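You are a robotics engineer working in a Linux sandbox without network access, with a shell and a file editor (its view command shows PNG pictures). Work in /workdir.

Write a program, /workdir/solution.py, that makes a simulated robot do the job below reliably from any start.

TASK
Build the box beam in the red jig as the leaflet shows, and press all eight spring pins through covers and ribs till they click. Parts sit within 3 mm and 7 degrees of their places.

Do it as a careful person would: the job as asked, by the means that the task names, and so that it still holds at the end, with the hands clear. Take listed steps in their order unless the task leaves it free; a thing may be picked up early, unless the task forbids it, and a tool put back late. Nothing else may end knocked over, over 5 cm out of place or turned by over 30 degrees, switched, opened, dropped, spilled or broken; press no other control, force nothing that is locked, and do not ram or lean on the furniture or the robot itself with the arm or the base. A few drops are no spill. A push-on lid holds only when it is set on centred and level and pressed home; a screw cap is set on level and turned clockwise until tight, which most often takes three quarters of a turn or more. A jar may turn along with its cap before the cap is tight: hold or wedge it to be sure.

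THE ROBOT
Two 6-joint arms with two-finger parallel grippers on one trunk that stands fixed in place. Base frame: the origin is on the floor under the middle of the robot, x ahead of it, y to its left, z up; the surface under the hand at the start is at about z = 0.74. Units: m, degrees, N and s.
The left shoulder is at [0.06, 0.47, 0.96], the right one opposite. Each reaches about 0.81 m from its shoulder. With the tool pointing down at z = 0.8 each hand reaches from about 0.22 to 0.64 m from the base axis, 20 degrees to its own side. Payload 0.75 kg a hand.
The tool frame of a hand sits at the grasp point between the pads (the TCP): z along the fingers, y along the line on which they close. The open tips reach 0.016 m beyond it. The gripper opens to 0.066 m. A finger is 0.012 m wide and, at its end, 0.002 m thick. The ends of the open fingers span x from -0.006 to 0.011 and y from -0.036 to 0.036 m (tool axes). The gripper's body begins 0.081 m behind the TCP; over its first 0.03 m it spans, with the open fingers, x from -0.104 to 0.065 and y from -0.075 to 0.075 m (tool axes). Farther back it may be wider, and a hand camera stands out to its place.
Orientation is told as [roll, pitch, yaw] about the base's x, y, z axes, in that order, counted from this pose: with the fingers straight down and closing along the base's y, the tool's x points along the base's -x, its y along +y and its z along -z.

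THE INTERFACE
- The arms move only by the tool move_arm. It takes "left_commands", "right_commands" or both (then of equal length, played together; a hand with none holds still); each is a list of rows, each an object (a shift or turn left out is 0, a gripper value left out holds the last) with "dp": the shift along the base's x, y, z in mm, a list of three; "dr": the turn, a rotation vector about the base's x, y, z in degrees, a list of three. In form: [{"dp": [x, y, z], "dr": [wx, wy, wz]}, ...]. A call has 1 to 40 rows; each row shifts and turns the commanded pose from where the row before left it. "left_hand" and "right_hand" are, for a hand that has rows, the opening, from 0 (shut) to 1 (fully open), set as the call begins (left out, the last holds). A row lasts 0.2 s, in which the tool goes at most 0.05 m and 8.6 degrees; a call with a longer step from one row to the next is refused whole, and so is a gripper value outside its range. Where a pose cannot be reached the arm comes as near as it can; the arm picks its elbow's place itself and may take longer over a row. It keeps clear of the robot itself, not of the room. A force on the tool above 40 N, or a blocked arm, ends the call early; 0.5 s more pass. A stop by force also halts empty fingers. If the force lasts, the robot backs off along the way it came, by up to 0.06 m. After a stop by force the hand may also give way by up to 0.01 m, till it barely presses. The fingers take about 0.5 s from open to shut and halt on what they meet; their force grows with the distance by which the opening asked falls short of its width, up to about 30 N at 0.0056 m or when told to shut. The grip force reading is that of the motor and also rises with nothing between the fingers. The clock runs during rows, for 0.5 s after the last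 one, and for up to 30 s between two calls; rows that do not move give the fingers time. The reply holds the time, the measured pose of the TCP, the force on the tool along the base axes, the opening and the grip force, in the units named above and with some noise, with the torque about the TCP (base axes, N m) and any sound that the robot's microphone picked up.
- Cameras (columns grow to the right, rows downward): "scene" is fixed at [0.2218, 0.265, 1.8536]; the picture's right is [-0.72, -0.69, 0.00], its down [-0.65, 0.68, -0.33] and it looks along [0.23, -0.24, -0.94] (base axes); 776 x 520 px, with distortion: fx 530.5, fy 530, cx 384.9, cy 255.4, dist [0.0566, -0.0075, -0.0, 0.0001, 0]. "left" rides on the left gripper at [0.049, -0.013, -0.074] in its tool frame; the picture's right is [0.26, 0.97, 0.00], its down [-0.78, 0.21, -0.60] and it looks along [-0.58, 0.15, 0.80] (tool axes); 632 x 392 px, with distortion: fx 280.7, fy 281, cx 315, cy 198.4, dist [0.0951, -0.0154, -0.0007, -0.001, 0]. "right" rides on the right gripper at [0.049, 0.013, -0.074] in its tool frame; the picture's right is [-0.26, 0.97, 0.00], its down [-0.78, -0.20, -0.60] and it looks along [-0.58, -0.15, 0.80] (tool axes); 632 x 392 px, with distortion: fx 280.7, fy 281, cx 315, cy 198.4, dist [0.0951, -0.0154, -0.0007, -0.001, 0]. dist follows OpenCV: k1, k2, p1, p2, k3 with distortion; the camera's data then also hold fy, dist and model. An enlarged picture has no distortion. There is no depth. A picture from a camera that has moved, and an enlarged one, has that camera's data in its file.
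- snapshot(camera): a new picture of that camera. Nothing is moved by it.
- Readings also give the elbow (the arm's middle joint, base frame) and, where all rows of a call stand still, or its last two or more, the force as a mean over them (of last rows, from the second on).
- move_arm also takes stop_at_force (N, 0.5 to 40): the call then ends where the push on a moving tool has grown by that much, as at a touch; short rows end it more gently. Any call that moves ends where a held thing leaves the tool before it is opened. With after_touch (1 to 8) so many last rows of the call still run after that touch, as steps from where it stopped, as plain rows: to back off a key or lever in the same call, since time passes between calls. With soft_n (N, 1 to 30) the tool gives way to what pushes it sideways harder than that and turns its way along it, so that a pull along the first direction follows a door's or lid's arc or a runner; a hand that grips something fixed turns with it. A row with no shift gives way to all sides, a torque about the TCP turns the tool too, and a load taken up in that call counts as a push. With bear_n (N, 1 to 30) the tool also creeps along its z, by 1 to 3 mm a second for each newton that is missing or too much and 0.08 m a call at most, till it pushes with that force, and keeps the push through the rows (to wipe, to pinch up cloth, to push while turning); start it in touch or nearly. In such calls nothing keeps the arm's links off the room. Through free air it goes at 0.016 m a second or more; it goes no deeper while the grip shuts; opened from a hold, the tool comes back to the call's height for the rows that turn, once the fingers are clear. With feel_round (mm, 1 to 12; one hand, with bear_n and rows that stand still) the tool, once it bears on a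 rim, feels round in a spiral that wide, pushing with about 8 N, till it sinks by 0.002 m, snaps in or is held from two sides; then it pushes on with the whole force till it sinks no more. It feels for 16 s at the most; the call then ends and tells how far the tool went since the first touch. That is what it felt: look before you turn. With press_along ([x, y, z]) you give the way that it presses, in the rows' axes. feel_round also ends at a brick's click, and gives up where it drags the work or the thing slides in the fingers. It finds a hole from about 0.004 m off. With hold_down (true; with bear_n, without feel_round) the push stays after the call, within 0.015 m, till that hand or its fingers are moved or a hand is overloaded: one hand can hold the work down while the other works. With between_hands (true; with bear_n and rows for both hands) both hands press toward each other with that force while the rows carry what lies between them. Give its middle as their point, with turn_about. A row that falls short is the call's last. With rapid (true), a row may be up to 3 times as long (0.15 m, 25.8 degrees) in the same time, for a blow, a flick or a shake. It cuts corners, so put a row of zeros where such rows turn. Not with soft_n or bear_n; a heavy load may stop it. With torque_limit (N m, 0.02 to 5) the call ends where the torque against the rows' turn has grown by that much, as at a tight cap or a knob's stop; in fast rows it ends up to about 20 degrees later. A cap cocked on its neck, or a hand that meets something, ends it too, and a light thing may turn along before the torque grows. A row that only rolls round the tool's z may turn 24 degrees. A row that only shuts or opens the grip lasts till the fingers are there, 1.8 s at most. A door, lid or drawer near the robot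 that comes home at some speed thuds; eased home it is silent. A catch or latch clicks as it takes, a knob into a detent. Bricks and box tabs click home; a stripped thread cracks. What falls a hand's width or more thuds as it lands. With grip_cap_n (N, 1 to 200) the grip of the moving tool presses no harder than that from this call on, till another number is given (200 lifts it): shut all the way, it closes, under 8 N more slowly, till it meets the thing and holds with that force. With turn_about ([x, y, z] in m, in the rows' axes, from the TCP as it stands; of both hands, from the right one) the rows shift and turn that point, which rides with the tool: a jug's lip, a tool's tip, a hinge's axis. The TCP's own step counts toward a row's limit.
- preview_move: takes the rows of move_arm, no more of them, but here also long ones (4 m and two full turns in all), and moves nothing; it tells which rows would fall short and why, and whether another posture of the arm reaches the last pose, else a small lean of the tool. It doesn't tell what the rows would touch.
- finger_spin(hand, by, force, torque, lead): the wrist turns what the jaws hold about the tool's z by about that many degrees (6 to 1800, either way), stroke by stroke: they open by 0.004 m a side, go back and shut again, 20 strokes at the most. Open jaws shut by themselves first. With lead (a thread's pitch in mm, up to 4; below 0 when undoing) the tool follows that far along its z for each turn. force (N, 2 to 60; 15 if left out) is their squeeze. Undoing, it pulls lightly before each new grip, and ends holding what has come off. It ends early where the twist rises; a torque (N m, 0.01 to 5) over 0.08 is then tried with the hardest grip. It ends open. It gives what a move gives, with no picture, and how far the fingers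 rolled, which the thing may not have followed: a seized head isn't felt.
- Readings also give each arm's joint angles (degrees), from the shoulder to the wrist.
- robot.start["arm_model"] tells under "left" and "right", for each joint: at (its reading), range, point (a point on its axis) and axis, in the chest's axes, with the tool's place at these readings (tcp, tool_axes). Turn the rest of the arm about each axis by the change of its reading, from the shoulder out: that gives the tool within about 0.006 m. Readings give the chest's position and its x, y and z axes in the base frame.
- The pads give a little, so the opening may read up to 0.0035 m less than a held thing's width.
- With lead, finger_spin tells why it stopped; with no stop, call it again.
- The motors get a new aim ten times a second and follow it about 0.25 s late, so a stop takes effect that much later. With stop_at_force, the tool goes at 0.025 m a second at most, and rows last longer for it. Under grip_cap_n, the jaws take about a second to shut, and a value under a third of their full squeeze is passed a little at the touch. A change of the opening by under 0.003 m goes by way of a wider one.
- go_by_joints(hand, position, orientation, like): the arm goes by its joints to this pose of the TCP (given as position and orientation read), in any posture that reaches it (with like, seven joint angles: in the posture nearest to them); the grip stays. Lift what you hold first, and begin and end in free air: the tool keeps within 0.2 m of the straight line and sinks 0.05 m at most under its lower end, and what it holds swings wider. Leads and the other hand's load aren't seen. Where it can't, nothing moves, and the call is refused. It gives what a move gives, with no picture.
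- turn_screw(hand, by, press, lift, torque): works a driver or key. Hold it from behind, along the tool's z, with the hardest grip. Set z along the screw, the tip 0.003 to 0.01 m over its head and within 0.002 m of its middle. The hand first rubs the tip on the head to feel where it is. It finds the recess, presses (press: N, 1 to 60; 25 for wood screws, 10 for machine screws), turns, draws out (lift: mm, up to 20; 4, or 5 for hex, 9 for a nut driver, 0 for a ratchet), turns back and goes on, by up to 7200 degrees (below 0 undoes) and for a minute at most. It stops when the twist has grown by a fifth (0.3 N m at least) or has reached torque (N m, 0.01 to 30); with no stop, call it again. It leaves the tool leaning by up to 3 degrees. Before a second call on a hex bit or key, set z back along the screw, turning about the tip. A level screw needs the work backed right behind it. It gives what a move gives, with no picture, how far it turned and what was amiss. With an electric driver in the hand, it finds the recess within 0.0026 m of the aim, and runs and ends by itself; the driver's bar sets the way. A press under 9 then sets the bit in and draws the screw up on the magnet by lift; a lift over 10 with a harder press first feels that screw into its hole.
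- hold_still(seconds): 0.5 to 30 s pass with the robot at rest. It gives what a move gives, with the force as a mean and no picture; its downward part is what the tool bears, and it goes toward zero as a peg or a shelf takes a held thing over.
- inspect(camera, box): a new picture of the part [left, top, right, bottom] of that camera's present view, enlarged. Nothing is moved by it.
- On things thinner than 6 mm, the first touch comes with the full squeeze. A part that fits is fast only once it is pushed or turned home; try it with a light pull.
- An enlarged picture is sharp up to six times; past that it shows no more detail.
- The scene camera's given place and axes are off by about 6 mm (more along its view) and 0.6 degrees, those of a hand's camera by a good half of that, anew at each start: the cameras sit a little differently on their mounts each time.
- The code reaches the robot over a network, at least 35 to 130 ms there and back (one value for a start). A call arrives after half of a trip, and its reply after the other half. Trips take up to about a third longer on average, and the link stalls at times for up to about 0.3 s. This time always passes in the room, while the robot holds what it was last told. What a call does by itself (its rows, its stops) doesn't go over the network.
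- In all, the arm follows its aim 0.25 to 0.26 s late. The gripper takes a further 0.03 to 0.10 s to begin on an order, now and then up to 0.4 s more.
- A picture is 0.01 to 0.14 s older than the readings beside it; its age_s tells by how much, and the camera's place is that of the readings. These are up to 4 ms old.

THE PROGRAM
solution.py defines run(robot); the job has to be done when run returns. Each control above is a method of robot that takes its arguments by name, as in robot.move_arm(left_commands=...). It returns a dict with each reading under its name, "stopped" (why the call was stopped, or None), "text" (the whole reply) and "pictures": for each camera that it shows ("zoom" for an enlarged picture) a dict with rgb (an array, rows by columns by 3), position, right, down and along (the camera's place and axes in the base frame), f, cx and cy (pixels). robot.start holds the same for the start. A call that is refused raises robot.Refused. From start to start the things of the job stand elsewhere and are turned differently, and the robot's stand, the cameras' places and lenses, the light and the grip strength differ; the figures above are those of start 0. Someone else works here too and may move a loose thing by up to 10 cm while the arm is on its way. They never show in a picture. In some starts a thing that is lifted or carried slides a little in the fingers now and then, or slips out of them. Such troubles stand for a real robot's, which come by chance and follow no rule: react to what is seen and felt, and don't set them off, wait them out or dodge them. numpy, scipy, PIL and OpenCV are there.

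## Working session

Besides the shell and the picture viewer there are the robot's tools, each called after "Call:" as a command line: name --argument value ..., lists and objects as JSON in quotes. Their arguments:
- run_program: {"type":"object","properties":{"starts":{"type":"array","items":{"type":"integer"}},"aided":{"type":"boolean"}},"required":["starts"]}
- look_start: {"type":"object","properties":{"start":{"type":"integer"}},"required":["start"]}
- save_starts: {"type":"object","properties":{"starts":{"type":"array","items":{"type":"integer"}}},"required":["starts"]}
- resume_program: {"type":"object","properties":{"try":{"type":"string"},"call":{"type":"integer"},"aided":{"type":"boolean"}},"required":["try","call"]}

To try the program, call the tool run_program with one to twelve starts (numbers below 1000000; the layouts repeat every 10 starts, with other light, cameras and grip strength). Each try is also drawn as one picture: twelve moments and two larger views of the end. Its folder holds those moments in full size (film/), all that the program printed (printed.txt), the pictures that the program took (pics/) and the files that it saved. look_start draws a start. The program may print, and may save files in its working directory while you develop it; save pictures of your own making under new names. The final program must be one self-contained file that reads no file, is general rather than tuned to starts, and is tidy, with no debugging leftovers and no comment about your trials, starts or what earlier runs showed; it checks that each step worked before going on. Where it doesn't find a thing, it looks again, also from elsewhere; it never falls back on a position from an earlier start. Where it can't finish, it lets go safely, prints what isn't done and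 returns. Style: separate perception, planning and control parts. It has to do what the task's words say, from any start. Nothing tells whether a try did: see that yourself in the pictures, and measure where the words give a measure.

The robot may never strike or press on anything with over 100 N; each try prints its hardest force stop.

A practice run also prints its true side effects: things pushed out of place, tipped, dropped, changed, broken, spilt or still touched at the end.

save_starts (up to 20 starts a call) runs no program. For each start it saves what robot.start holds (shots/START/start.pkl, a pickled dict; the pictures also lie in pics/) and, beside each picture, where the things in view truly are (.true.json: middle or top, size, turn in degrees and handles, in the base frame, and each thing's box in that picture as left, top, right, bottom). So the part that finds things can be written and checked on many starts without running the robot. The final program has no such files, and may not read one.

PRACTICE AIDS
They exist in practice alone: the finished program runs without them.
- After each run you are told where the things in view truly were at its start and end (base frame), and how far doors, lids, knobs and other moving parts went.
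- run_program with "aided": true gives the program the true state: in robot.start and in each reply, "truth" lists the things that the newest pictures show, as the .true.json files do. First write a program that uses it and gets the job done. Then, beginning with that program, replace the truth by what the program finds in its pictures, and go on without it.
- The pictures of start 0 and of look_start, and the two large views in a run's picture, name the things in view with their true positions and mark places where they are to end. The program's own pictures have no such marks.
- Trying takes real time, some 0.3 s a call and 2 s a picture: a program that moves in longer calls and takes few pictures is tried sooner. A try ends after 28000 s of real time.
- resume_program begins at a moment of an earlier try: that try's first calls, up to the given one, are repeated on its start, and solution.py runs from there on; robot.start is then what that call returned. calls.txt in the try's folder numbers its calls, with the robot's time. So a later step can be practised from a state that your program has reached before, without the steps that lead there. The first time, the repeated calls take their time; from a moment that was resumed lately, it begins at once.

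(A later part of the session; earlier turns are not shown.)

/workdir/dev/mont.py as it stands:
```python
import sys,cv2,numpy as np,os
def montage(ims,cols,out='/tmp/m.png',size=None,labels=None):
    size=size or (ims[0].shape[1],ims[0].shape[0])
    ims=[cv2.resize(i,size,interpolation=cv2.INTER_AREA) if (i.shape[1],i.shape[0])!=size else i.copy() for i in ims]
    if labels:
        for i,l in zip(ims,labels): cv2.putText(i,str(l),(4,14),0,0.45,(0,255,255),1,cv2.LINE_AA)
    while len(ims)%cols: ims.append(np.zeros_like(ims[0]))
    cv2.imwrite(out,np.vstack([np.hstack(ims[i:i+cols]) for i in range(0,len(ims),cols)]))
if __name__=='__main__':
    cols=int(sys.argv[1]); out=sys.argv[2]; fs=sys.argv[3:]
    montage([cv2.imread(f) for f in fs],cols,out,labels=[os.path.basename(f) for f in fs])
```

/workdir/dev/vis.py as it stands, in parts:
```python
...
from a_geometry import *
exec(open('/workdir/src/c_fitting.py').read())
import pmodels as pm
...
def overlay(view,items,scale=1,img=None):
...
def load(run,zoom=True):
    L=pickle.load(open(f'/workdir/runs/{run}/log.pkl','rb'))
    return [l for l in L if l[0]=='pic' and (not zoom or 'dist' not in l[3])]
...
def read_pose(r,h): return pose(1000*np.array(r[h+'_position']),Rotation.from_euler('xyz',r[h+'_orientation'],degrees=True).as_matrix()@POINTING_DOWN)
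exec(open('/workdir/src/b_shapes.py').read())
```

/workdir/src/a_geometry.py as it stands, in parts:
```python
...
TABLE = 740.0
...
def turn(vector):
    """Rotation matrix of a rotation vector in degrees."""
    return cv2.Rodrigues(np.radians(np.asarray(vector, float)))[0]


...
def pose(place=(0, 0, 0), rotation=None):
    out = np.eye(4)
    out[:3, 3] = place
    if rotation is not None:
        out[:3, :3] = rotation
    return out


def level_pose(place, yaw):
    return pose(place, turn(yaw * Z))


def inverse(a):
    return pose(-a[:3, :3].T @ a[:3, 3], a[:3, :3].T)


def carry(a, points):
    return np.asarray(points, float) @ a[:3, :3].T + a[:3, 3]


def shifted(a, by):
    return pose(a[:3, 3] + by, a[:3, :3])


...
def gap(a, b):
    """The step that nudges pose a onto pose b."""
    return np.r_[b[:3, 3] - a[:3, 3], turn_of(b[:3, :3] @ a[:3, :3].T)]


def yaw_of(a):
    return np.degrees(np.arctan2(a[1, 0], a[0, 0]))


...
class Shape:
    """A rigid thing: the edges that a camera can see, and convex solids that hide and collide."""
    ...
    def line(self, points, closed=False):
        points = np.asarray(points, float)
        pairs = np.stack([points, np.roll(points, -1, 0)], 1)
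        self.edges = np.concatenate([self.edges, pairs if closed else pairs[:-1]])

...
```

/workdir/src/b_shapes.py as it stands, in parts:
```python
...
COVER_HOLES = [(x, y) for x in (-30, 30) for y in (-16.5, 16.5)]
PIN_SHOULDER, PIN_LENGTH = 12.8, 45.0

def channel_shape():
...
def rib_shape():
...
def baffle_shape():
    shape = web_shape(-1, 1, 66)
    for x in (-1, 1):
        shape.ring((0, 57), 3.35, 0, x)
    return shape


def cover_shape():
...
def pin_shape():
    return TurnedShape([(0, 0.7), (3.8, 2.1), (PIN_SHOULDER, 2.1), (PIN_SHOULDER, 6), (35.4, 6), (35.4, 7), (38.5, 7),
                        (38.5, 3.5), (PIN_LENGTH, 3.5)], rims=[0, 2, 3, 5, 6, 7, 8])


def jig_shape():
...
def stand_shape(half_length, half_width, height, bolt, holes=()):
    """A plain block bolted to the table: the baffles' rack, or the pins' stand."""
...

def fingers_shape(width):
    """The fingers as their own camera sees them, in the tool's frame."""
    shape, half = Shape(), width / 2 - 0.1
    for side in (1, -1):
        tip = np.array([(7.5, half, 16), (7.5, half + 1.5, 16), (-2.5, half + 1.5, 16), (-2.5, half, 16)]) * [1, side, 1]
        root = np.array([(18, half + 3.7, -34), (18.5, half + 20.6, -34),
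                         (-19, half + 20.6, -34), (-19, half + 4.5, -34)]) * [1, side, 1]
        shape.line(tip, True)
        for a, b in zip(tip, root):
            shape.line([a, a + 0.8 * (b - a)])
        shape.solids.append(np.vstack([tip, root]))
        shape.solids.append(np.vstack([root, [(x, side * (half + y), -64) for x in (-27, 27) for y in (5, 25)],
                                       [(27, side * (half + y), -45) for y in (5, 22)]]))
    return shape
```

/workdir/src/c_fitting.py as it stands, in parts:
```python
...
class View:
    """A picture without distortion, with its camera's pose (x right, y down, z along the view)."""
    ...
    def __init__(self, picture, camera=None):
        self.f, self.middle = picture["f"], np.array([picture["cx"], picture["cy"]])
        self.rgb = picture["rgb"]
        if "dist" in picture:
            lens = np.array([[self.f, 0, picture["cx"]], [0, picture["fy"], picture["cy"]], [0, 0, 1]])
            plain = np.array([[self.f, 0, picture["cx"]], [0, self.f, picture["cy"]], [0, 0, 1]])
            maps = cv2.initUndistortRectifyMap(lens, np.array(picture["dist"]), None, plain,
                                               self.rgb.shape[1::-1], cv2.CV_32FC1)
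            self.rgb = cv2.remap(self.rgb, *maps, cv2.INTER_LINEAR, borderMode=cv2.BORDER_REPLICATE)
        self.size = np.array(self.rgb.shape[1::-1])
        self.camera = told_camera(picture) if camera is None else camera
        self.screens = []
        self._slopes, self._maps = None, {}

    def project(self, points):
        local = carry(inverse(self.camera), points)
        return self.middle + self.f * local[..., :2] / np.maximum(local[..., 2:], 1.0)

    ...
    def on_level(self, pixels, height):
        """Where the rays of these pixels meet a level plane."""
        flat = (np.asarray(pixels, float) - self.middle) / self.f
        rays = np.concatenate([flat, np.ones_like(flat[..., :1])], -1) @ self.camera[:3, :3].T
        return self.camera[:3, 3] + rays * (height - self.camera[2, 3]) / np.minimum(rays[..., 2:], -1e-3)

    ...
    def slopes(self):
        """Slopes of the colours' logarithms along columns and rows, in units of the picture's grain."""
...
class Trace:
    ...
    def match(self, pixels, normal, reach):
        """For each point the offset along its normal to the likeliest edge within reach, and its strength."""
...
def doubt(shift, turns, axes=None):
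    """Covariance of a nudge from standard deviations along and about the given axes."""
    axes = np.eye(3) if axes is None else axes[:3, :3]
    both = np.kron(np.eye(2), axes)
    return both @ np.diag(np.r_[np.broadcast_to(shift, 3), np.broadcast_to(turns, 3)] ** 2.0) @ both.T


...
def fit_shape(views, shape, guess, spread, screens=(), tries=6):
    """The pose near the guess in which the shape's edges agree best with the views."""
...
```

View /tmp/m.png

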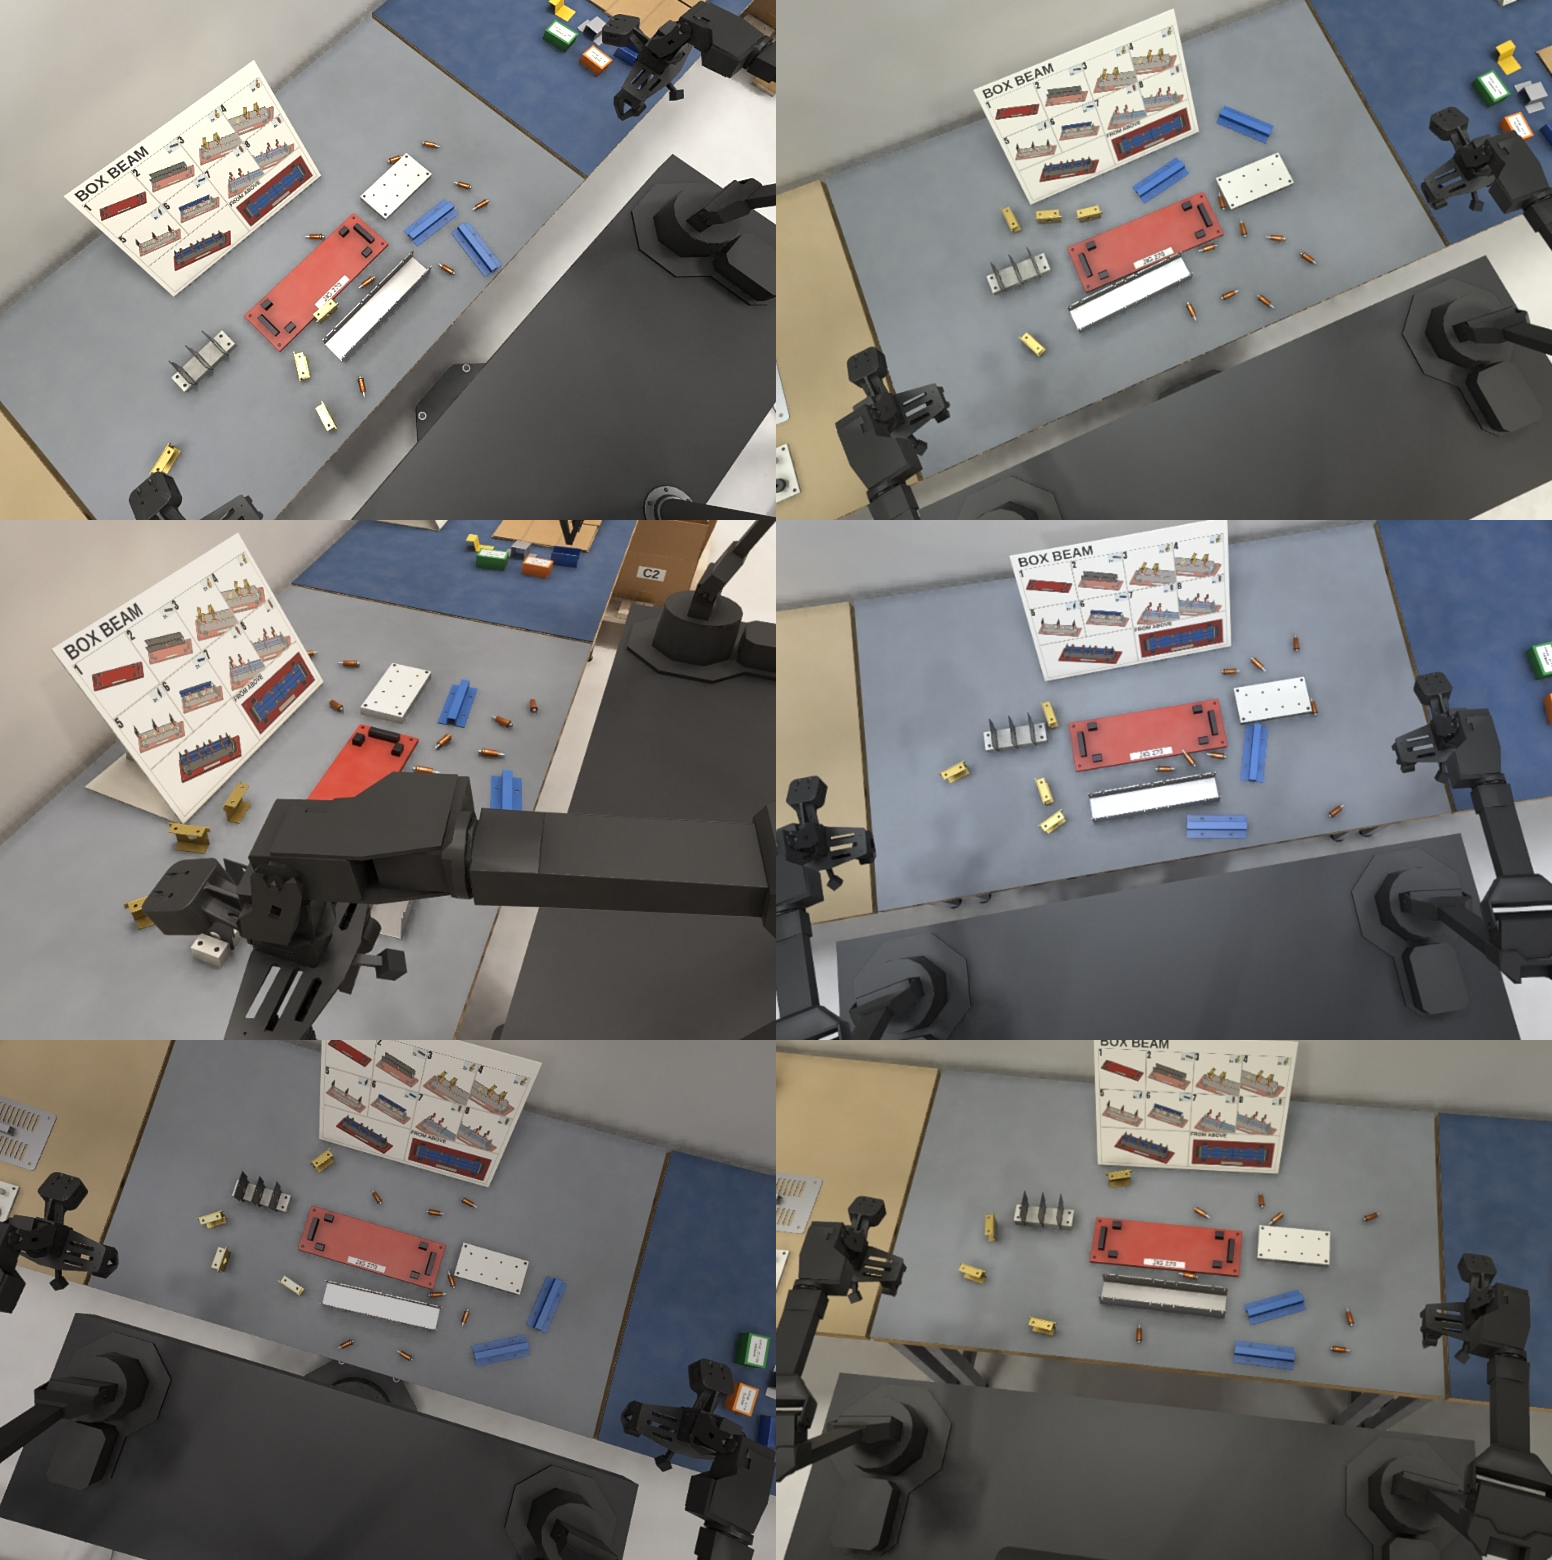

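```bash
cd /workdir; cat > /tmp/c.py <<'E'
import sys; sys.path.insert(0,'/workdir/dev')
from vis import *
from scipy.optimize import least_squares
corners={0:[(175,296),(321,178),(254,60),(65,197)],1:[(1028-776,204),(1198-776,132),(1173-776,9),(974-776,89)],3:[(179,821-520),(323,684-520),(239,533-520),(52,649-520)]}
for k,c in corners.items():
    L=load(f'005_start{k}',False)
    p=[l for l in L if l[2]=='scene'][0][3]
    v=View(p)
    K=np.array([[p['f'],0,p['cx']],[0,p['fy'],p['cy']],[0,0,1]])
    u=cv2.undistortPoints(np.array(c,float)[:,None],K,np.array(p['dist']))[:,0]*v.f+v.middle
    def res(a):
        x,y,yaw,W,H,lean=a
        P=np.array([(0,W/2,0),(0,-W/2,0),(H*np.sin(np.radians(lean)),-W/2,H*np.cos(np.radians(lean))),(H*np.sin(np.radians(lean)),W/2,H*np.cos(np.radians(lean)))])
        return (v.project(carry(level_pose((x,y,742),yaw),P))-u).ravel()
    r=least_squares(res,[730,50,0,400,290,30]); print(k,r.x,np.abs(r.fun).max())
    if k==3:
        q=cv2.undistortPoints(np.array([[(86,787-520)]],float),K,np.array(p['dist']))[:,0]*v.f+v.middle
        print('back foot',carry(inverse(level_pose((*r.x[:2],742),r.x[2])),v.on_level(q,742)))
# platform corner
pts={0:(673,155),1:(1484-776,256),4:(1459-776,834-520),5:(637,1476-1040),9:(1470-776,1442-1040)}
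rays=[]
for k,c in pts.items():
    L=load(f'005_start{k}',False)
    p=[l for l in L if l[2]=='scene'][0][3]
    v=View(p)
    K=np.array([[p['f'],0,p['cx']],[0,p['fy'],p['cy']],[0,0,1]])
    u=cv2.undistortPoints(np.array([c],float)[:,None],K,np.array(p['dist']))[:,0]*v.f+v.middle
    print(k,v.on_level(u,833),v.on_level(u,800))
E
python3 /tmp/c.py
```

```text
0 [740.82 156.78  -2.46 413.16 308.6   27.41] 0.6654815716349844
1 [697.5   14.25   1.58 423.37 301.22  30.62] 1.4177649726680102
3 [693.14 -42.29  -5.35 409.55 294.78  29.57] 1.1364460378060528
back foot [[178.04 211.24   0.  ]]
0 [[ 181.96 -583.44  833.  ]] [[ 180.67 -610.88  800.  ]]
1 [[ 182.28 -599.82  833.  ]] [[ 183.65 -618.8   800.  ]]
4 [[ 176.53 -600.45  833.  ]] [[ 179.49 -615.15  800.  ]]
5 [[ 182.83 -596.33  833.  ]] [[ 179.15 -614.9   800.  ]]
9 [[ 199.74 -589.99  833.  ]] [[ 207.35 -603.53  800.  ]]
```

```bash
cd /workdir; cat >> src/b_shapes.py <<'E'


def leaflet_shape():
    """The leaflet's stand, from the middle of its lower edge; it leans back along x."""
    shape = Shape()
    shape.line([(0, -208, 2), (0, 208, 2), (146, 208, 264), (146, -208, 264)], True)
    shape.solid([(0, 0), (0, 2), (146, 264), (190, 0)], 1, -208, 208)
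    return shape


class Kind:
    """A sort of thing. Its rests are the ways it can lie on the table, its twins the turns that leave it alike."""

    def __init__(self, name, shape, colour, count, rests=(np.eye(4),), two_fold=True):
        self.name, self.shape, self.colour, self.count = name, shape, colour, count
        self.twins = [np.eye(4)] + [level_pose((0, 0, 0), 180)] * two_fold
        self.rests = []
        for rest in rests:
            corners = carry(rest, shape.corners())
            self.rests.append(shifted(rest, -np.r_[(corners.min(0) + corners.max(0))[:2] / 2, corners[:, 2].min()]))


def tipped(axis, *angles):
    return [pose(rotation=turn(angle * axis)) for angle in angles]


JIG = Kind("jig", jig_shape(), "red", 1, two_fold=False)
LEAFLET = Kind("leaflet", leaflet_shape(), "white", 1, two_fold=False)
RACK = Kind("rack", stand_shape(65.2, 20.2, 21.3, (56, 12)), "plain", 1)
PIN_STAND = Kind("pin stand", stand_shape(79, 41, 20, (73, 35), [(18, 20), (54, 20)]), "white", 1)
CHANNEL = Kind("channel", channel_shape(), "plain", 1)
RIB = Kind("rib", rib_shape(), "gold", 4, tipped(Y, 0, -90, 90, 180), two_fold=False)
BAFFLE = Kind("baffle", baffle_shape(), "black", 3, tipped(Y, 90))
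COVER = Kind("cover", cover_shape(), "blue", 2, tipped(X, 0, 180, 138.6))
PIN = Kind("pin", pin_shape(), "orange", 8, tipped(Y, 87.5), two_fold=False)
E
cat > src/c2_survey.py <<'E'


def top_view(views, low, high, grain):
    """Pictures from one viewpoint, joined into one that looks straight down on a patch of the table."""
    eye = views[0].camera[:3, 3]
    size = np.ceil((np.asarray(high) - low) / grain).astype(int)
    picture = {"f": (eye[2] - TABLE) / grain, "cx": (eye[0] - low[0]) / grain, "cy": (high[1] - eye[1]) / grain,
               "rgb": np.zeros((size[1], size[0], 3), np.uint8)}
    top = View(picture, pose(eye, np.diag([1.0, -1.0, -1.0])))
    top.seen = np.zeros(size[::-1], bool)
    for view in views:
        warp = view.lens() @ view.camera[:3, :3].T @ top.camera[:3, :3] @ np.linalg.inv(top.lens())
        inside = np.pad(np.ones(view.size[::-1] - 6, np.uint8), 3)
        part, inside = (cv2.warpPerspective(image, warp, size, flags=way | cv2.WARP_INVERSE_MAP)
                        for image, way in ((view.rgb, cv2.INTER_CUBIC), (inside, cv2.INTER_NEAREST)))
        top.rgb[inside > 0] = part[inside > 0]
        top.seen |= inside > 0
    return top


def colour_masks(view):
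    """Where the picture has each of the things' colours, once the table's colour is taken as grey."""
    rgb = cv2.GaussianBlur(view.rgb, (0, 0), 1.0).astype(np.float32)
    samples = rgb[::8, ::8][view.seen[::8, ::8]]
    dull = samples[(np.ptp(samples, axis=1) < 0.3 * samples.max(1)) & (samples.max(1) > 60)]
    table = np.median(dull if len(dull) > 50 else samples, axis=0)
    balanced = rgb * np.sqrt(table.mean() / table).astype(np.float32)
    hue, saturation, value = cv2.split(cv2.cvtColor(balanced, cv2.COLOR_RGB2HSV))
    value /= table.mean()
    masks = {
        "red": ((hue < 12) | (hue > 345)) & (saturation > 0.45) & (value > 0.5),
        "orange": (hue > 13) & (hue < 36) & (saturation > 0.5) & (value > 0.3),
        "gold": (hue > 38) & (hue < 70) & (saturation > 0.22) & (value > 0.3),
        "blue": (hue > 200) & (hue < 235) & (saturation > 0.42) & (value > 0.4),
        "white": (saturation < 0.2) & (value > 1.3),
        "black": (saturation < 0.4) & (value < 0.6),
    }
    ground = cv2.resize(cv2.medianBlur(cv2.resize((value * 80).clip(0, 255).astype(np.uint8), None, fx=0.06, fy=0.06), 21),
                        view.size) / np.float32(80)
    marked = (np.abs(value - ground) > 0.2) & (saturation < 0.3)
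    masks["plain"] = cv2.morphologyEx(marked.astype(np.uint8), cv2.MORPH_CLOSE, np.ones((9, 9))) > 0
    masks["table"] = (np.abs(value - ground) < 0.2) & (np.abs(value - 1) < 0.4) & (saturation < 0.25)
    return {name: mask & view.seen for name, mask in masks.items()}


def silhouette(view, shape, at, size=None, origin=0, shrink=1):
    image = np.zeros(view.size[::-1] if size is None else size[::-1], np.uint8)
    for solid in shape.solids:
        corners = (view.project(carry(at, solid)) - origin) / shrink
        cv2.fillConvexPoly(image, cv2.convexHull(np.rint(8 * corners).clip(-1e6, 1e6).astype(np.int32)), 1, shift=3)
    return image


def outline_matches(view, mask, kind, pixel, reach, rests):
    """Resting poses near a pixel whose silhouettes cover the mask best, as (overlap, pose), the best first."""
    place = view.on_level(pixel, TABLE + 8) - 8 * Z
    scale = view.f / np.linalg.norm(place - view.camera[:3, 3])
    radius = max(np.linalg.norm(carry(rest, kind.shape.corners()), axis=1).max() for rest in rests) * scale * 1.3
    shrink = max(1.0, radius / 50)
    half, spare = int(radius / shrink) + 4, int(reach * scale / shrink) + 1
    origin = view.project(place) - half * shrink
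    warp = np.c_[shrink * np.eye(2), origin - spare * shrink]
    patch = cv2.warpAffine(mask.astype(np.uint8), warp, (2 * (half + spare),) * 2,
                           flags=cv2.INTER_NEAREST | cv2.WARP_INVERSE_MAP).astype(np.float32)
    matches = []
    for rest in rests:
        upright = len(kind.twins) > 1 and abs(rest[2, 2]) > 0.99
        for yaw in range(0, 180 if upright else 360, 6 if radius > 100 * scale else 12):
            at = level_pose(place, yaw) @ rest
            inside = silhouette(view, kind.shape, at, (2 * half, 2 * half), origin, shrink).astype(np.float32)
            rim = cv2.dilate(inside, np.ones((7, 7))) - inside
            _, overlap, _, best = cv2.minMaxLoc(cv2.matchTemplate(patch, inside - 0.7 * rim, cv2.TM_CCORR))
            moved = view.on_level(view.project(place) + (np.array(best) - spare) * shrink, TABLE)
            matches.append((overlap / max(inside.sum(), 1), shifted(at, moved - place)))
    return sorted(matches, key=lambda match: -match[0])


def resting_doubt(kind, shift, yaw):
    """Doubt about a thing on the table. A pin may lean on something, so its height and slope are less sure."""
    return doubt((shift, shift, 2.5), (7, 7, yaw)) if kind is PIN else doubt((shift, shift, 1.0), (0.5, 0.5, yaw))


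def find_resting(view, mask, kind, rests=None, screens=()):
    """All things of a kind that rest on the table where the mask shows their colour, as fits, the best first."""
    rests, mask, fits = rests or kind.rests, mask.copy(), []
    middle = view.on_level(view.size / 2, TABLE)
    area = silhouette(view, kind.shape, pose(middle) @ rests[0]).sum()
    scale = view.f / np.linalg.norm(middle - view.camera[:3, 3])
    for _ in range(3 * kind.count + 6):
        _, labels, stats, centres = cv2.connectedComponentsWithStats(mask.astype(np.uint8))
        sizes = stats[1:, cv2.CC_STAT_AREA] / area
        if not (sizes > 0.15).any():
            break
        blob = 1 + np.argmin(np.where(sizes > 0.15, np.abs(np.log(sizes)), np.inf))
        reach = min(0.5 * stats[blob, 2:4].max() / scale, 150)
        trials = []
        for overlap, guess in outline_matches(view, mask, kind, centres[blob], reach, rests):
            if overlap > 0.2 and all(np.linalg.norm(gap(guess, other)[3:]) > 25 for other, _ in trials):
                part = view.round_about(kind.shape, guess, 25)
                trials.append((guess, fit_shape([part], kind.shape, guess, resting_doubt(kind, 5, 7), screens, 3)))
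                trials[-1][1].merit = trials[-1][1].support + 0.25 * overlap
            if len(trials) >= 2 + 2 * (len(rests) > 1):
                break
        fit = max((fit for _, fit in trials), key=lambda fit: fit.merit, default=None)
        if fit and fit.support > 0.3:
            fits.append(fit)
            covered = cv2.dilate(silhouette(view, kind.shape, fit.at), np.ones((7, 7))) > 0
        if not (fit and fit.support > 0.3 and (covered & (labels == blob)).sum() > 0.05 * area):
            covered = labels == blob
        mask &= ~covered
    return sorted(fits, key=lambda fit: -fit.merit)
E
python3 - <<'E'
import re
p='/workdir/src/c_fitting.py'; s=open(p).read()
s=s.replace('''        self.screens = []
        self._slopes, self._maps = None, {}
''','''        self.screens, self.seen = [], np.ones(self.size[::-1], bool)
        self._slopes, self._maps = None, {}

    def lens(self):
        return np.array([[self.f, 0, self.middle[0]], [0, self.f, self.middle[1]], [0, 0, 1]])

    def round_about(self, shape, at, margin):
        """The part of the picture that shows a shape, with a margin in pixels."""
        pixels = self.project(carry(at, shape.corners()))
        low = np.clip(pixels.min(0) - margin, 0, self.size - 32).astype(int)
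        high = np.clip(pixels.max(0) + margin, low + 32, self.size).astype(int)
        part = View({"f": self.f, "cx": self.middle[0] - low[0], "cy": self.middle[1] - low[1],
                     "rgb": self.rgb[low[1]:high[1], low[0]:high[0]]}, self.camera)
        part.screens = self.screens
        return part
''')
open(p,'w').write(s)
E
cat >> dev/vis.py <<'E'
exec(open('/workdir/src/c2_survey.py').read())
E
cat > /tmp/c.py <<'E'
import sys; sys.path.insert(0,'/workdir/dev')
from vis import *
ims=[]
COL=dict(table=(60,60,60),plain=(0,160,0),white=(255,255,255),black=(160,0,160),red=(0,0,255),orange=(0,128,255),gold=(0,255,255),blue=(255,0,0))
for k in map(int,sys.argv[1:]):
    L=load(f'005_start{k}',False)
    vs=[View(l[3]) for l in L if l[2] in('scene','tile')]
    t=time.time(); top=top_view(vs,(220,-620),(900,620),0.8); M=colour_masks(top); print(time.time()-t)
    im=np.zeros_like(top.rgb)
    for n,c in COL.items(): im[M[n]]=c
    ims+=[np.rot90(top.rgb[:,:,::-1]).copy(),np.rot90(im).copy()]
montage(ims,2,size=(930,510))
E
python3 /tmp/c.py 0 1 5 9
```

```text
0.282153844833374
0.2556123733520508
0.22330188751220703
0.26984572410583496
```

View /tmp/m.png

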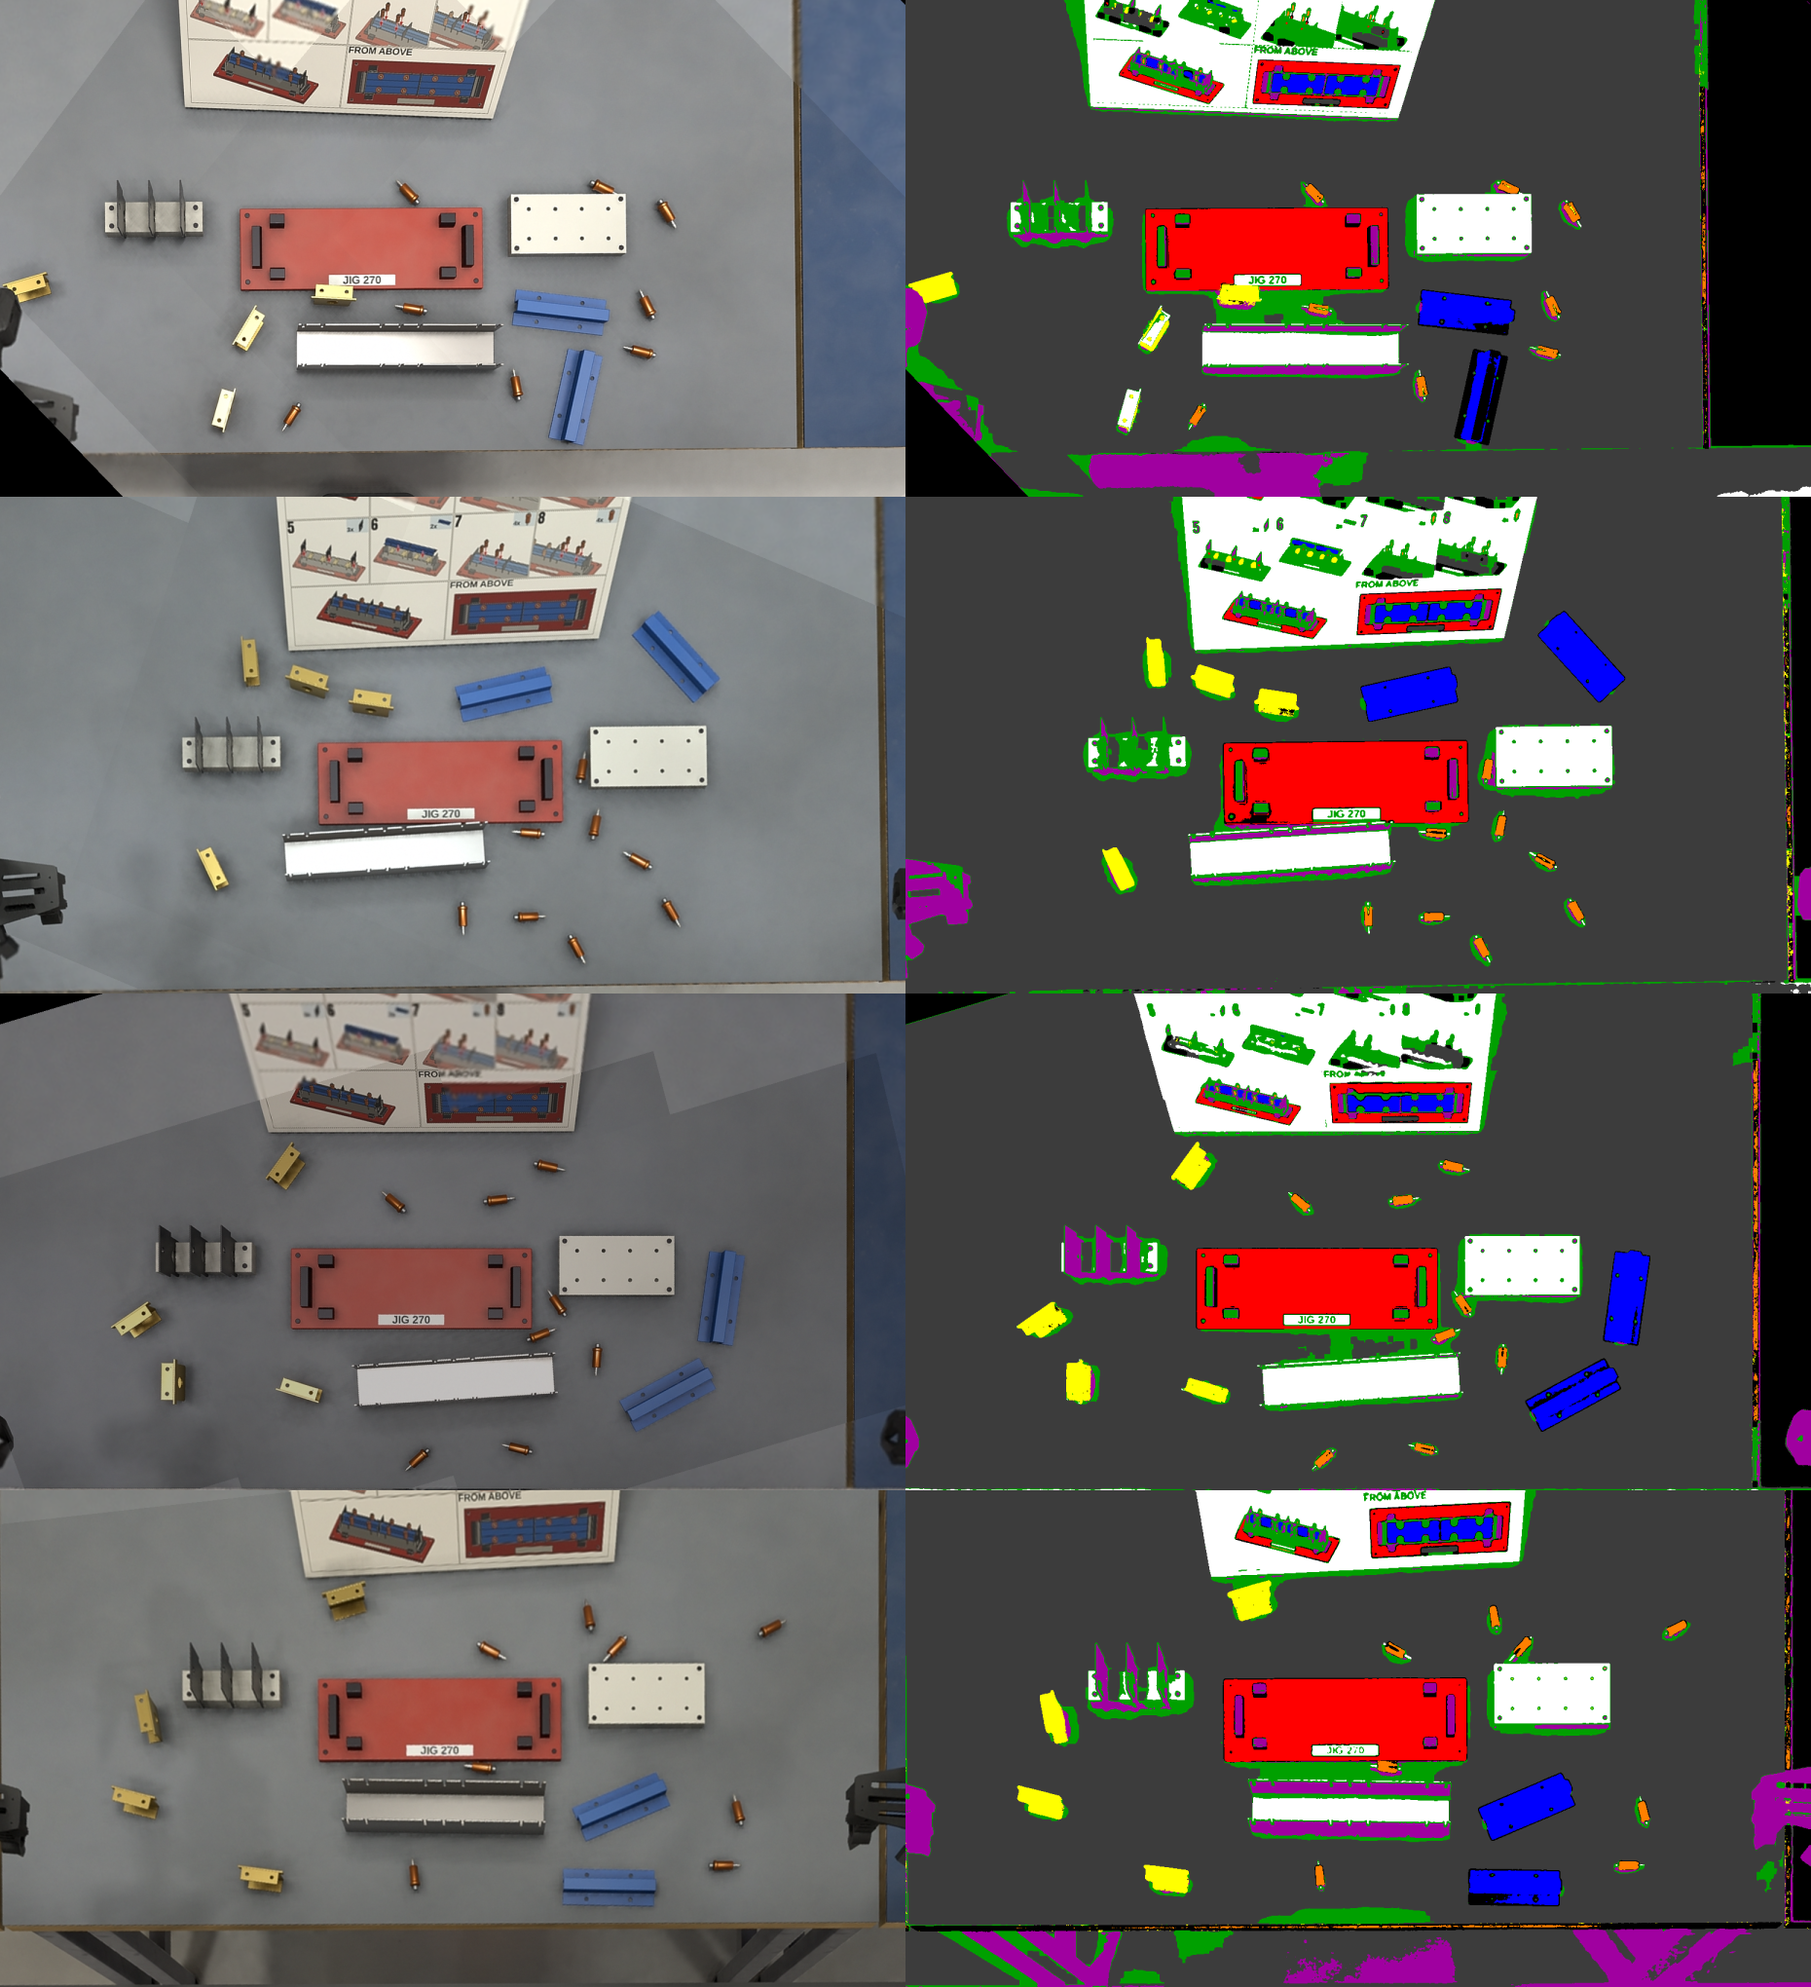

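```bash
cd /workdir; python3 - <<'E'
p='/workdir/src/c2_survey.py'; s=open(p).read()
s=s.replace('''(hue > 38) & (hue < 70) & (saturation > 0.22) & (value > 0.3)''','''(hue > 38) & (hue < 70) & (saturation > np.where(value > 1.4, 0.08, 0.22)) & (value > 0.3)''')
s=s.replace("(saturation > 0.42) & (value > 0.4)","(saturation > 0.33) & (value > 0.4)")
s+='''

def find_leaflet(view, masks):
    _, labels, stats, _ = cv2.connectedComponentsWithStats(masks["white"].astype(np.uint8))
    for blob in 1 + np.argsort(-stats[1:, cv2.CC_STAT_AREA])[:3]:
        places = view.on_level(np.argwhere(labels == blob)[::5, ::-1], TABLE)
        foot = places[places[:, 0] < places[:, 0].min() + 70]
        if np.ptp(foot[:, 1]) > 300 and foot[:, 0].min() > 500:
            guess = pose((foot[:, 0].min() + 10, (foot[:, 1].min() + foot[:, 1].max()) / 2, TABLE))
            return fit_shape([view], LEAFLET.shape, guess, doubt((12, 15, 1), (0.5, 2, 5))).at
    return None


def find_table_edge(view):
    """The x of the table's near edge in a top view: the farthest line that runs along most of the picture."""
    across = cv2.dilate(np.abs(view.slopes()[0]).max(2), np.ones((1, 13), np.uint8))
    rows = view.size[1]
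    strength = np.percentile(across[rows // 5:-rows // 5], 30, axis=0)
    places = view.on_level(np.c_[np.arange(view.size[0]), np.full(view.size[0], rows / 2)], TABLE)[:, 0]
    return max(places[(strength > 0.9) & (places < 380)], default=290.0)
'''
open(p,'w').write(s)
p='/workdir/src/b_shapes.py'; s=open(p).read()
s=s.replace('''def fingers_shape''','''def full_rack_shape():
    shape, baffle = stand_shape(65.2, 20.2, 21.3, (56, 12)), baffle_shape()
    for slot in RACK_SLOTS:
        shape.edges = np.concatenate([shape.edges, carry(slot, baffle.edges)])
        shape.solids += [carry(slot, solid) for solid in baffle.solids]
    return shape


def fingers_shape''')
s=s.replace('''PIN_SHOULDER, PIN''','''RACK_SLOTS = [pose((x, 0, 6)) for x in (-40, 0, 40)]
PIN_SHOULDER, PIN''',1)
s=s.replace('''PIN_STAND =''','''FULL_RACK = Kind("full rack", full_rack_shape(), "plain", 1)
PIN_STAND =''')
open(p,'w').write(s)
E
cat > /tmp/c.py <<'E'
import sys; sys.path.insert(0,'/workdir/dev')
from vis import *
ims=[]
for k in map(int,sys.argv[1:]):
    L=load(f'005_start{k}',False)
    vs=[View(l[3]) for l in L if l[2] in('scene','tile')]
    t=time.time(); top=top_view(vs,(200,-680),(900,680),0.8); M=colour_masks(top)
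    free=np.ones_like(top.seen); items=[]
    lf=find_leaflet(top,M); print(k,'leaflet',lf[:3,3],yaw_of(lf),'edge',find_table_edge(top))
    free&=silhouette(top,LEAFLET.shape,lf)==0; items.append((LEAFLET.shape,lf))
    for kind in (JIG,PIN_STAND,FULL_RACK,CHANNEL,RIB,COVER,PIN):
        t=time.time()
        F=find_resting(top,M[kind.colour]&free,kind,kind.rests[:1],items)
        print('  ',kind.name,'%.1fs'%(time.time()-t),' '.join('%.2f/%.2f'%(f.support,f.merit) for f in F))
        for f in F[:kind.count]:
            items.append((kind.shape,f.at))
            if kind is not JIG: free&=cv2.erode(silhouette(top,kind.shape,f.at),np.ones((3,3)))==0
    ims.append(np.rot90(overlay(top,items)).copy())
montage(ims,2,size=(1000,515))
E
python3 /tmp/c.py 0 1 2 4 5 6 7 8 9 3
```

```text
0 leaflet [744.7  151.53 738.46] -1.6142966831743335 edge 287.2
   jig 0.2s 0.77/0.96
   pin stand 0.3s 0.47/0.67
   full rack 0.8s 0.63/0.83
   channel 0.7s 0.60/0.82 0.31/0.39
   rib 0.6s 0.67/0.90 0.67/0.83 0.59/0.82 0.52/0.73 0.49/0.57 0.46/0.55
   cover 0.3s 0.72/0.94 0.70/0.93
   pin 0.7s 0.60/0.74 0.58/0.72 0.56/0.68 0.54/0.68 0.52/0.67 0.53/0.66 0.52/0.66 0.36/0.49 0.31/0.38
1 leaflet [696.06  16.89 740.39] 2.36269628327769 edge 233.60000000000002
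   jig 0.2s 0.69/0.89
   pin stand 0.3s 0.57/0.78 0.42/0.48
   full rack 0.5s 0.57/0.76
   channel 0.5s 0.56/0.76
   rib 0.7s 0.66/0.88 0.57/0.79 0.53/0.75 0.48/0.71 0.47/0.55 0.46/0.54 0.44/0.49
   cover 0.4s 0.76/0.98 0.70/0.92
   pin 0.6s 0.58/0.73 0.53/0.68 0.51/0.67 0.51/0.66 0.50/0.63 0.51/0.63 0.40/0.55 0.41/0.53
2 leaflet [693.63  59.92 739.46] 0.26883932217226514 edge 222.4
   jig 0.2s 0.81/1.01
   pin stand 0.2s 0.52/0.73
   full rack 0.9s 0.57/0.77 0.32/0.39
   channel 0.8s 0.57/0.80
   rib 0.5s 0.63/0.87 0.62/0.86 0.56/0.79 0.53/0.76
   cover 0.3s 0.69/0.93 0.69/0.91
   pin 0.7s 0.57/0.72 0.55/0.69 0.50/0.64 0.49/0.64 0.50/0.62 0.48/0.59 0.44/0.59 0.45/0.56 0.33/0.38 0.31/0.38
4 leaflet [674.53 -42.49 740.37] 2.0936105924763897 edge 233.6
   jig 0.2s 0.67/0.87
   pin stand 0.2s 0.60/0.81
   full rack 0.8s 0.52/0.70
   channel 0.9s 0.52/0.75 0.52/0.74 0.35/0.44
   rib 1.3s 0.62/0.85 0.62/0.85 0.60/0.82 0.46/0.68 0.37/0.42
   cover 0.3s 0.68/0.90 0.60/0.83
   pin 0.6s 0.52/0.65 0.52/0.65 0.46/0.60 0.47/0.58 0.44/0.56 0.40/0.52 0.38/0.51 0.37/0.48
5 leaflet [709.11  43.54 741.18] 0.22252997517103593 edge 228.0
   jig 0.2s 0.76/0.97
   pin stand 0.4s 0.46/0.67
   full rack 0.9s 0.54/0.68 0.30/0.43
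   channel 0.8s 0.57/0.78 0.46/0.57
   rib 0.4s 0.67/0.88 0.64/0.86 0.64/0.86 0.61/0.83
   cover 0.3s 0.70/0.92 0.68/0.91
   pin 1.1s 0.59/0.74 0.55/0.71 0.55/0.70 0.53/0.67 0.53/0.66 0.50/0.65 0.43/0.59 0.41/0.55
6 leaflet [681.11  21.43 739.76] 4.180082289671502 edge 285.6
   jig 0.2s 0.80/1.00
   pin stand 0.4s 0.58/0.79
   full rack 0.9s 0.57/0.76
   channel 0.8s 0.62/0.84 0.62/0.82
   rib 0.4s 0.69/0.91 0.63/0.85 0.61/0.82 0.55/0.77
   cover 0.3s 0.72/0.94 0.71/0.93
   pin 0.8s 0.63/0.76 0.59/0.71 0.53/0.68 0.52/0.67 0.54/0.66 0.53/0.64 0.44/0.57 0.37/0.52
7 leaflet [736.39  14.99 740.67] -4.292822035024126 edge 274.40000000000003
   jig 0.2s 0.74/0.96
   pin stand 0.2s 0.59/0.79
   full rack 0.7s 0.63/0.80
   channel 0.7s 0.56/0.79
   rib 0.4s 0.65/0.86 0.59/0.81 0.58/0.79 0.50/0.71
   cover 0.2s 0.70/0.94 0.70/0.94
   pin 0.6s 0.63/0.76 0.60/0.72 0.54/0.67 0.51/0.66 0.51/0.63 0.49/0.61 0.48/0.60 0.43/0.56
8 leaflet [747.53  39.39 741.36] 5.2452364147878745 edge 283.2
   jig 0.2s 0.81/1.00
   pin stand 0.4s 0.51/0.71 0.30/0.42
   full rack 0.7s 0.56/0.75
   channel 0.9s 0.72/0.94 0.72/0.93
   rib 0.7s 0.67/0.90 0.64/0.87 0.62/0.85 0.63/0.85 0.31/0.39
   cover 0.3s 0.72/0.95 0.69/0.91
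   pin 0.8s 0.62/0.76 0.60/0.75 0.60/0.75 0.59/0.74 0.59/0.73 0.55/0.69 0.37/0.53 0.33/0.47
9 leaflet [789.56  -5.48 739.18] 2.9521841334990366 edge 312.0
   jig 0.2s 0.74/0.95
   pin stand 0.2s 0.56/0.76
   full rack 0.9s 0.52/0.72
   channel 1.1s 0.59/0.81 0.38/0.45
   rib 1.0s 0.59/0.81 0.53/0.77 0.48/0.70 0.43/0.66 0.47/0.55
   cover 0.4s 0.72/0.94 0.63/0.85
   pin 1.2s 0.54/0.68 0.52/0.66 0.50/0.65 0.49/0.64 0.49/0.63 0.45/0.58 0.43/0.55 0.30/0.46 0.31/0.38
3 leaflet [690.15 -44.83 739.8 ] -4.163350452733443 edge 290.0
   jig 0.2s 0.34/0.45
   pin stand 0.4s 0.38/0.59 0.46/0.54
   full rack 0.2s 
   channel 0.3s 0.33/0.38
   rib 0.3s 0.53/0.75 0.50/0.71
   cover 0.7s 0.71/0.95 0.35/0.44
   pin 0.5s 0.62/0.75 0.51/0.69 0.52/0.67 0.47/0.66 0.45/0.60 0.43/0.60 0.39/0.48 0.36/0.48
```

```bash
cd /workdir; cat > /tmp/c.py <<'E'
import sys; sys.path.insert(0,'/workdir/dev')
from vis import *
L=load('005_start0',False)
for l in L:
    if l[2] in('scene','tile'): print({k:v for k,v in l[3].items() if k!='rgb'})
s=pickle.load(open('shots/0/start.pkl','rb'))
print({k:v for k,v in s['pictures']['left'].items() if k!='rgb'})
print(s['arm_model']['left'])
E
python3 /tmp/c.py; sed -n 1,200p runs/006_start5/solution.py | tail -48; grep -h -i -E "stop|force" runs/01*/calls.txt | head -5; head -c 600 runs/014_start0/calls.txt
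```

```text
{'position': array([0.22, 0.27, 1.85]), 'right': array([-0.72, -0.69,  0.  ]), 'down': array([-0.65,  0.68, -0.33]), 'along': array([ 0.23, -0.24, -0.94]), 'f': 530.5, 'cx': 384.9, 'cy': 255.4, 'fy': 530.0, 'dist': array([ 0.06, -0.01, -0.  ,  0.  ,  0.  ]), 'model': 'radial', 'age_s': 0.125}
{'position': array([0.22, 0.27, 1.85]), 'right': array([-0.72, -0.69,  0.  ]), 'down': array([-0.65,  0.68, -0.33]), 'along': array([ 0.23, -0.24, -0.94]), 'f': 1203.2, 'cx': 617.0, 'cy': 23.5, 'age_s': 0.107}
{'position': array([0.22, 0.27, 1.85]), 'right': array([-0.72, -0.69,  0.  ]), 'down': array([-0.65,  0.68, -0.33]), 'along': array([ 0.23, -0.24, -0.94]), 'f': 1195.3, 'cx': 392.1, 'cy': 248.3, 'age_s': 0.124}
{'position': array([0.22, 0.27, 1.85]), 'right': array([-0.72, -0.69,  0.  ]), 'down': array([-0.65,  0.68, -0.33]), 'along': array([ 0.23, -0.24, -0.94]), 'f': 1196.1, 'cx': 192.9, 'cy': 445.9, 'age_s': 0.117}
{'position': array([0.23, 0.06, 1.15]), 'right': array([-0.25,  0.97,  0.02]), 'down': array([0.78, 0.19, 0.59]), 'along': array([ 0.57,  0.16, -0.8 ]), 'f': 280.7, 'cx': 315.0, 'cy': 198.4, 'fy': 281.0, 'dist': array([ 0.1 , -0.02, -0.  , -0.  ,  0.  ]), 'model': 'radial', 'age_s': 0.122}
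{'at': [60.84, 19.56, 0.0, 60.31, 0.12, 101.02, 60.56], 'range': [[-175.0, 175.0], [-104.0, 70.0], [0.0, 0.0], [2.0, 178.0], [-175.0, 175.0], [-105.0, 126.0], [-175.0, 175.0]], 'point': [[0.06, 0.47, -0.048], [0.06, 0.47, 0.0], [0.06, 0.47, 0.0], [0.1363, 0.3333, 0.2628], [0.2322, 0.1614, 0.2979], [0.2802, 0.0754, 0.3155], [0.2792, 0.0767, 0.2108]], 'axis': [[0.0, 0.0, -1.0], [0.8732, 0.4873, 0.0], [0.0, 0.0, 0.0], [0.8732, 0.4873, 0.0], [-0.4797, 0.8596, -0.1759], [0.8734, 0.487, -0.0021], [0.0094, -0.0124, 0.9999]], 'slides': [False, False, False, False, False, False, False], 'tcp': [0.2784, 0.0779, 0.1158], 'tool_axes': [[-1.0, 0.0044, 0.0086], [0.0045, 0.9999, 0.0124], [-0.0086, 0.0124, -0.9999]]}
        reach, bearing = np.hypot(eye[0], eye[1]), np.arctan2(eye[1], eye[0])
        sides = []
        for (z0, r0), (z1, r1) in zip(self.profile, self.profile[1:]):
            if z1 > z0:
                cosine = (r0 + (r1 - r0) / (z1 - z0) * (eye[2] - z0)) / max(reach, 1e-6)
                for sign in (1, -1):
                    a = bearing + sign * np.arccos(np.clip(cosine, -1, 1))
                    sides.append([[r0 * np.cos(a), r0 * np.sin(a), z0], [r1 * np.cos(a), r1 * np.sin(a), z1]])
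        return np.concatenate([self.edges, sides])


def rectangle(u0, u1, v0, v1):
    return [(u0, v0), (u1, v0), (u1, v1), (u0, v1)]


def mirrored(half):
    """A whole outline from its half with positive first coordinates."""
    return list(half) + [(-u, v) for u, v in reversed(half)]


def box_shape(low, high):
    shape = Shape()
    shape.prism(rectangle(low[0], high[0], low[1], high[1]), 2, low[2], high[2])
    return shape


# ======================================================================================
# PERCEPTION: pictures, and shapes fitted to their edges
# ======================================================================================


class View:
    """A picture without distortion, with its camera's pose (x right, y down, z along the view)."""

    DIRECTIONS = 8

    def __init__(self, picture, camera=None):
        self.f, self.middle = picture["f"], np.array([picture["cx"], picture["cy"]])
        self.rgb = picture["rgb"]
        if "dist" in picture:
            lens = np.array([[self.f, 0, picture["cx"]], [0, picture["fy"], picture["cy"]], [0, 0, 1]])
            plain = np.array([[self.f, 0, picture["cx"]], [0, self.f, picture["cy"]], [0, 0, 1]])
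            maps = cv2.initUndistortRectifyMap(lens, np.array(picture["dist"]), None, plain,
                                               self.rgb.shape[1::-1], cv2.CV_32FC1)
            self.rgb = cv2.remap(self.rgb, *maps, cv2.INTER_LINEAR, borderMode=cv2.BORDER_REPLICATE)
        self.size = np.array(self.rgb.shape[1::-1])
        self.camera = told_camera(picture) if camera is None else camera
        self.screens = []
1 0.8 s go_by_joints
2 7.5 s move_arm
3 8.3 s go_by_joints
4 14.0 s move_arm
5 20.4 s move_arm
6 21.9 s move_arm
7 22.7 s move_arm
8 23.8 s move_arm
9 24.5 s move_arm
10 25.3 s move_arm
11 26.2 s move_arm
12 29.8 s move_arm
13 31.3 s move_arm
14 32.1 s move_arm
15 33.2 s move_arm
16 34.0 s move_arm
17 35.0 s move_arm
18 35.9 s move_arm
19 40.3 s move_arm
20 41.8 s move_arm
21 42.6 s move_arm
22 43.3 s move_arm
23 44.3 s move_arm
24 45.0 s move_arm
25 46.0 s move_arm
26 50.5 s move_arm
27 52.1 s move_arm
28 52.8 s move_arm
29 53.5 s move_arm
30 54.5 s move_arm
31 55.2 s move_arm
32 56.2 s move_
```

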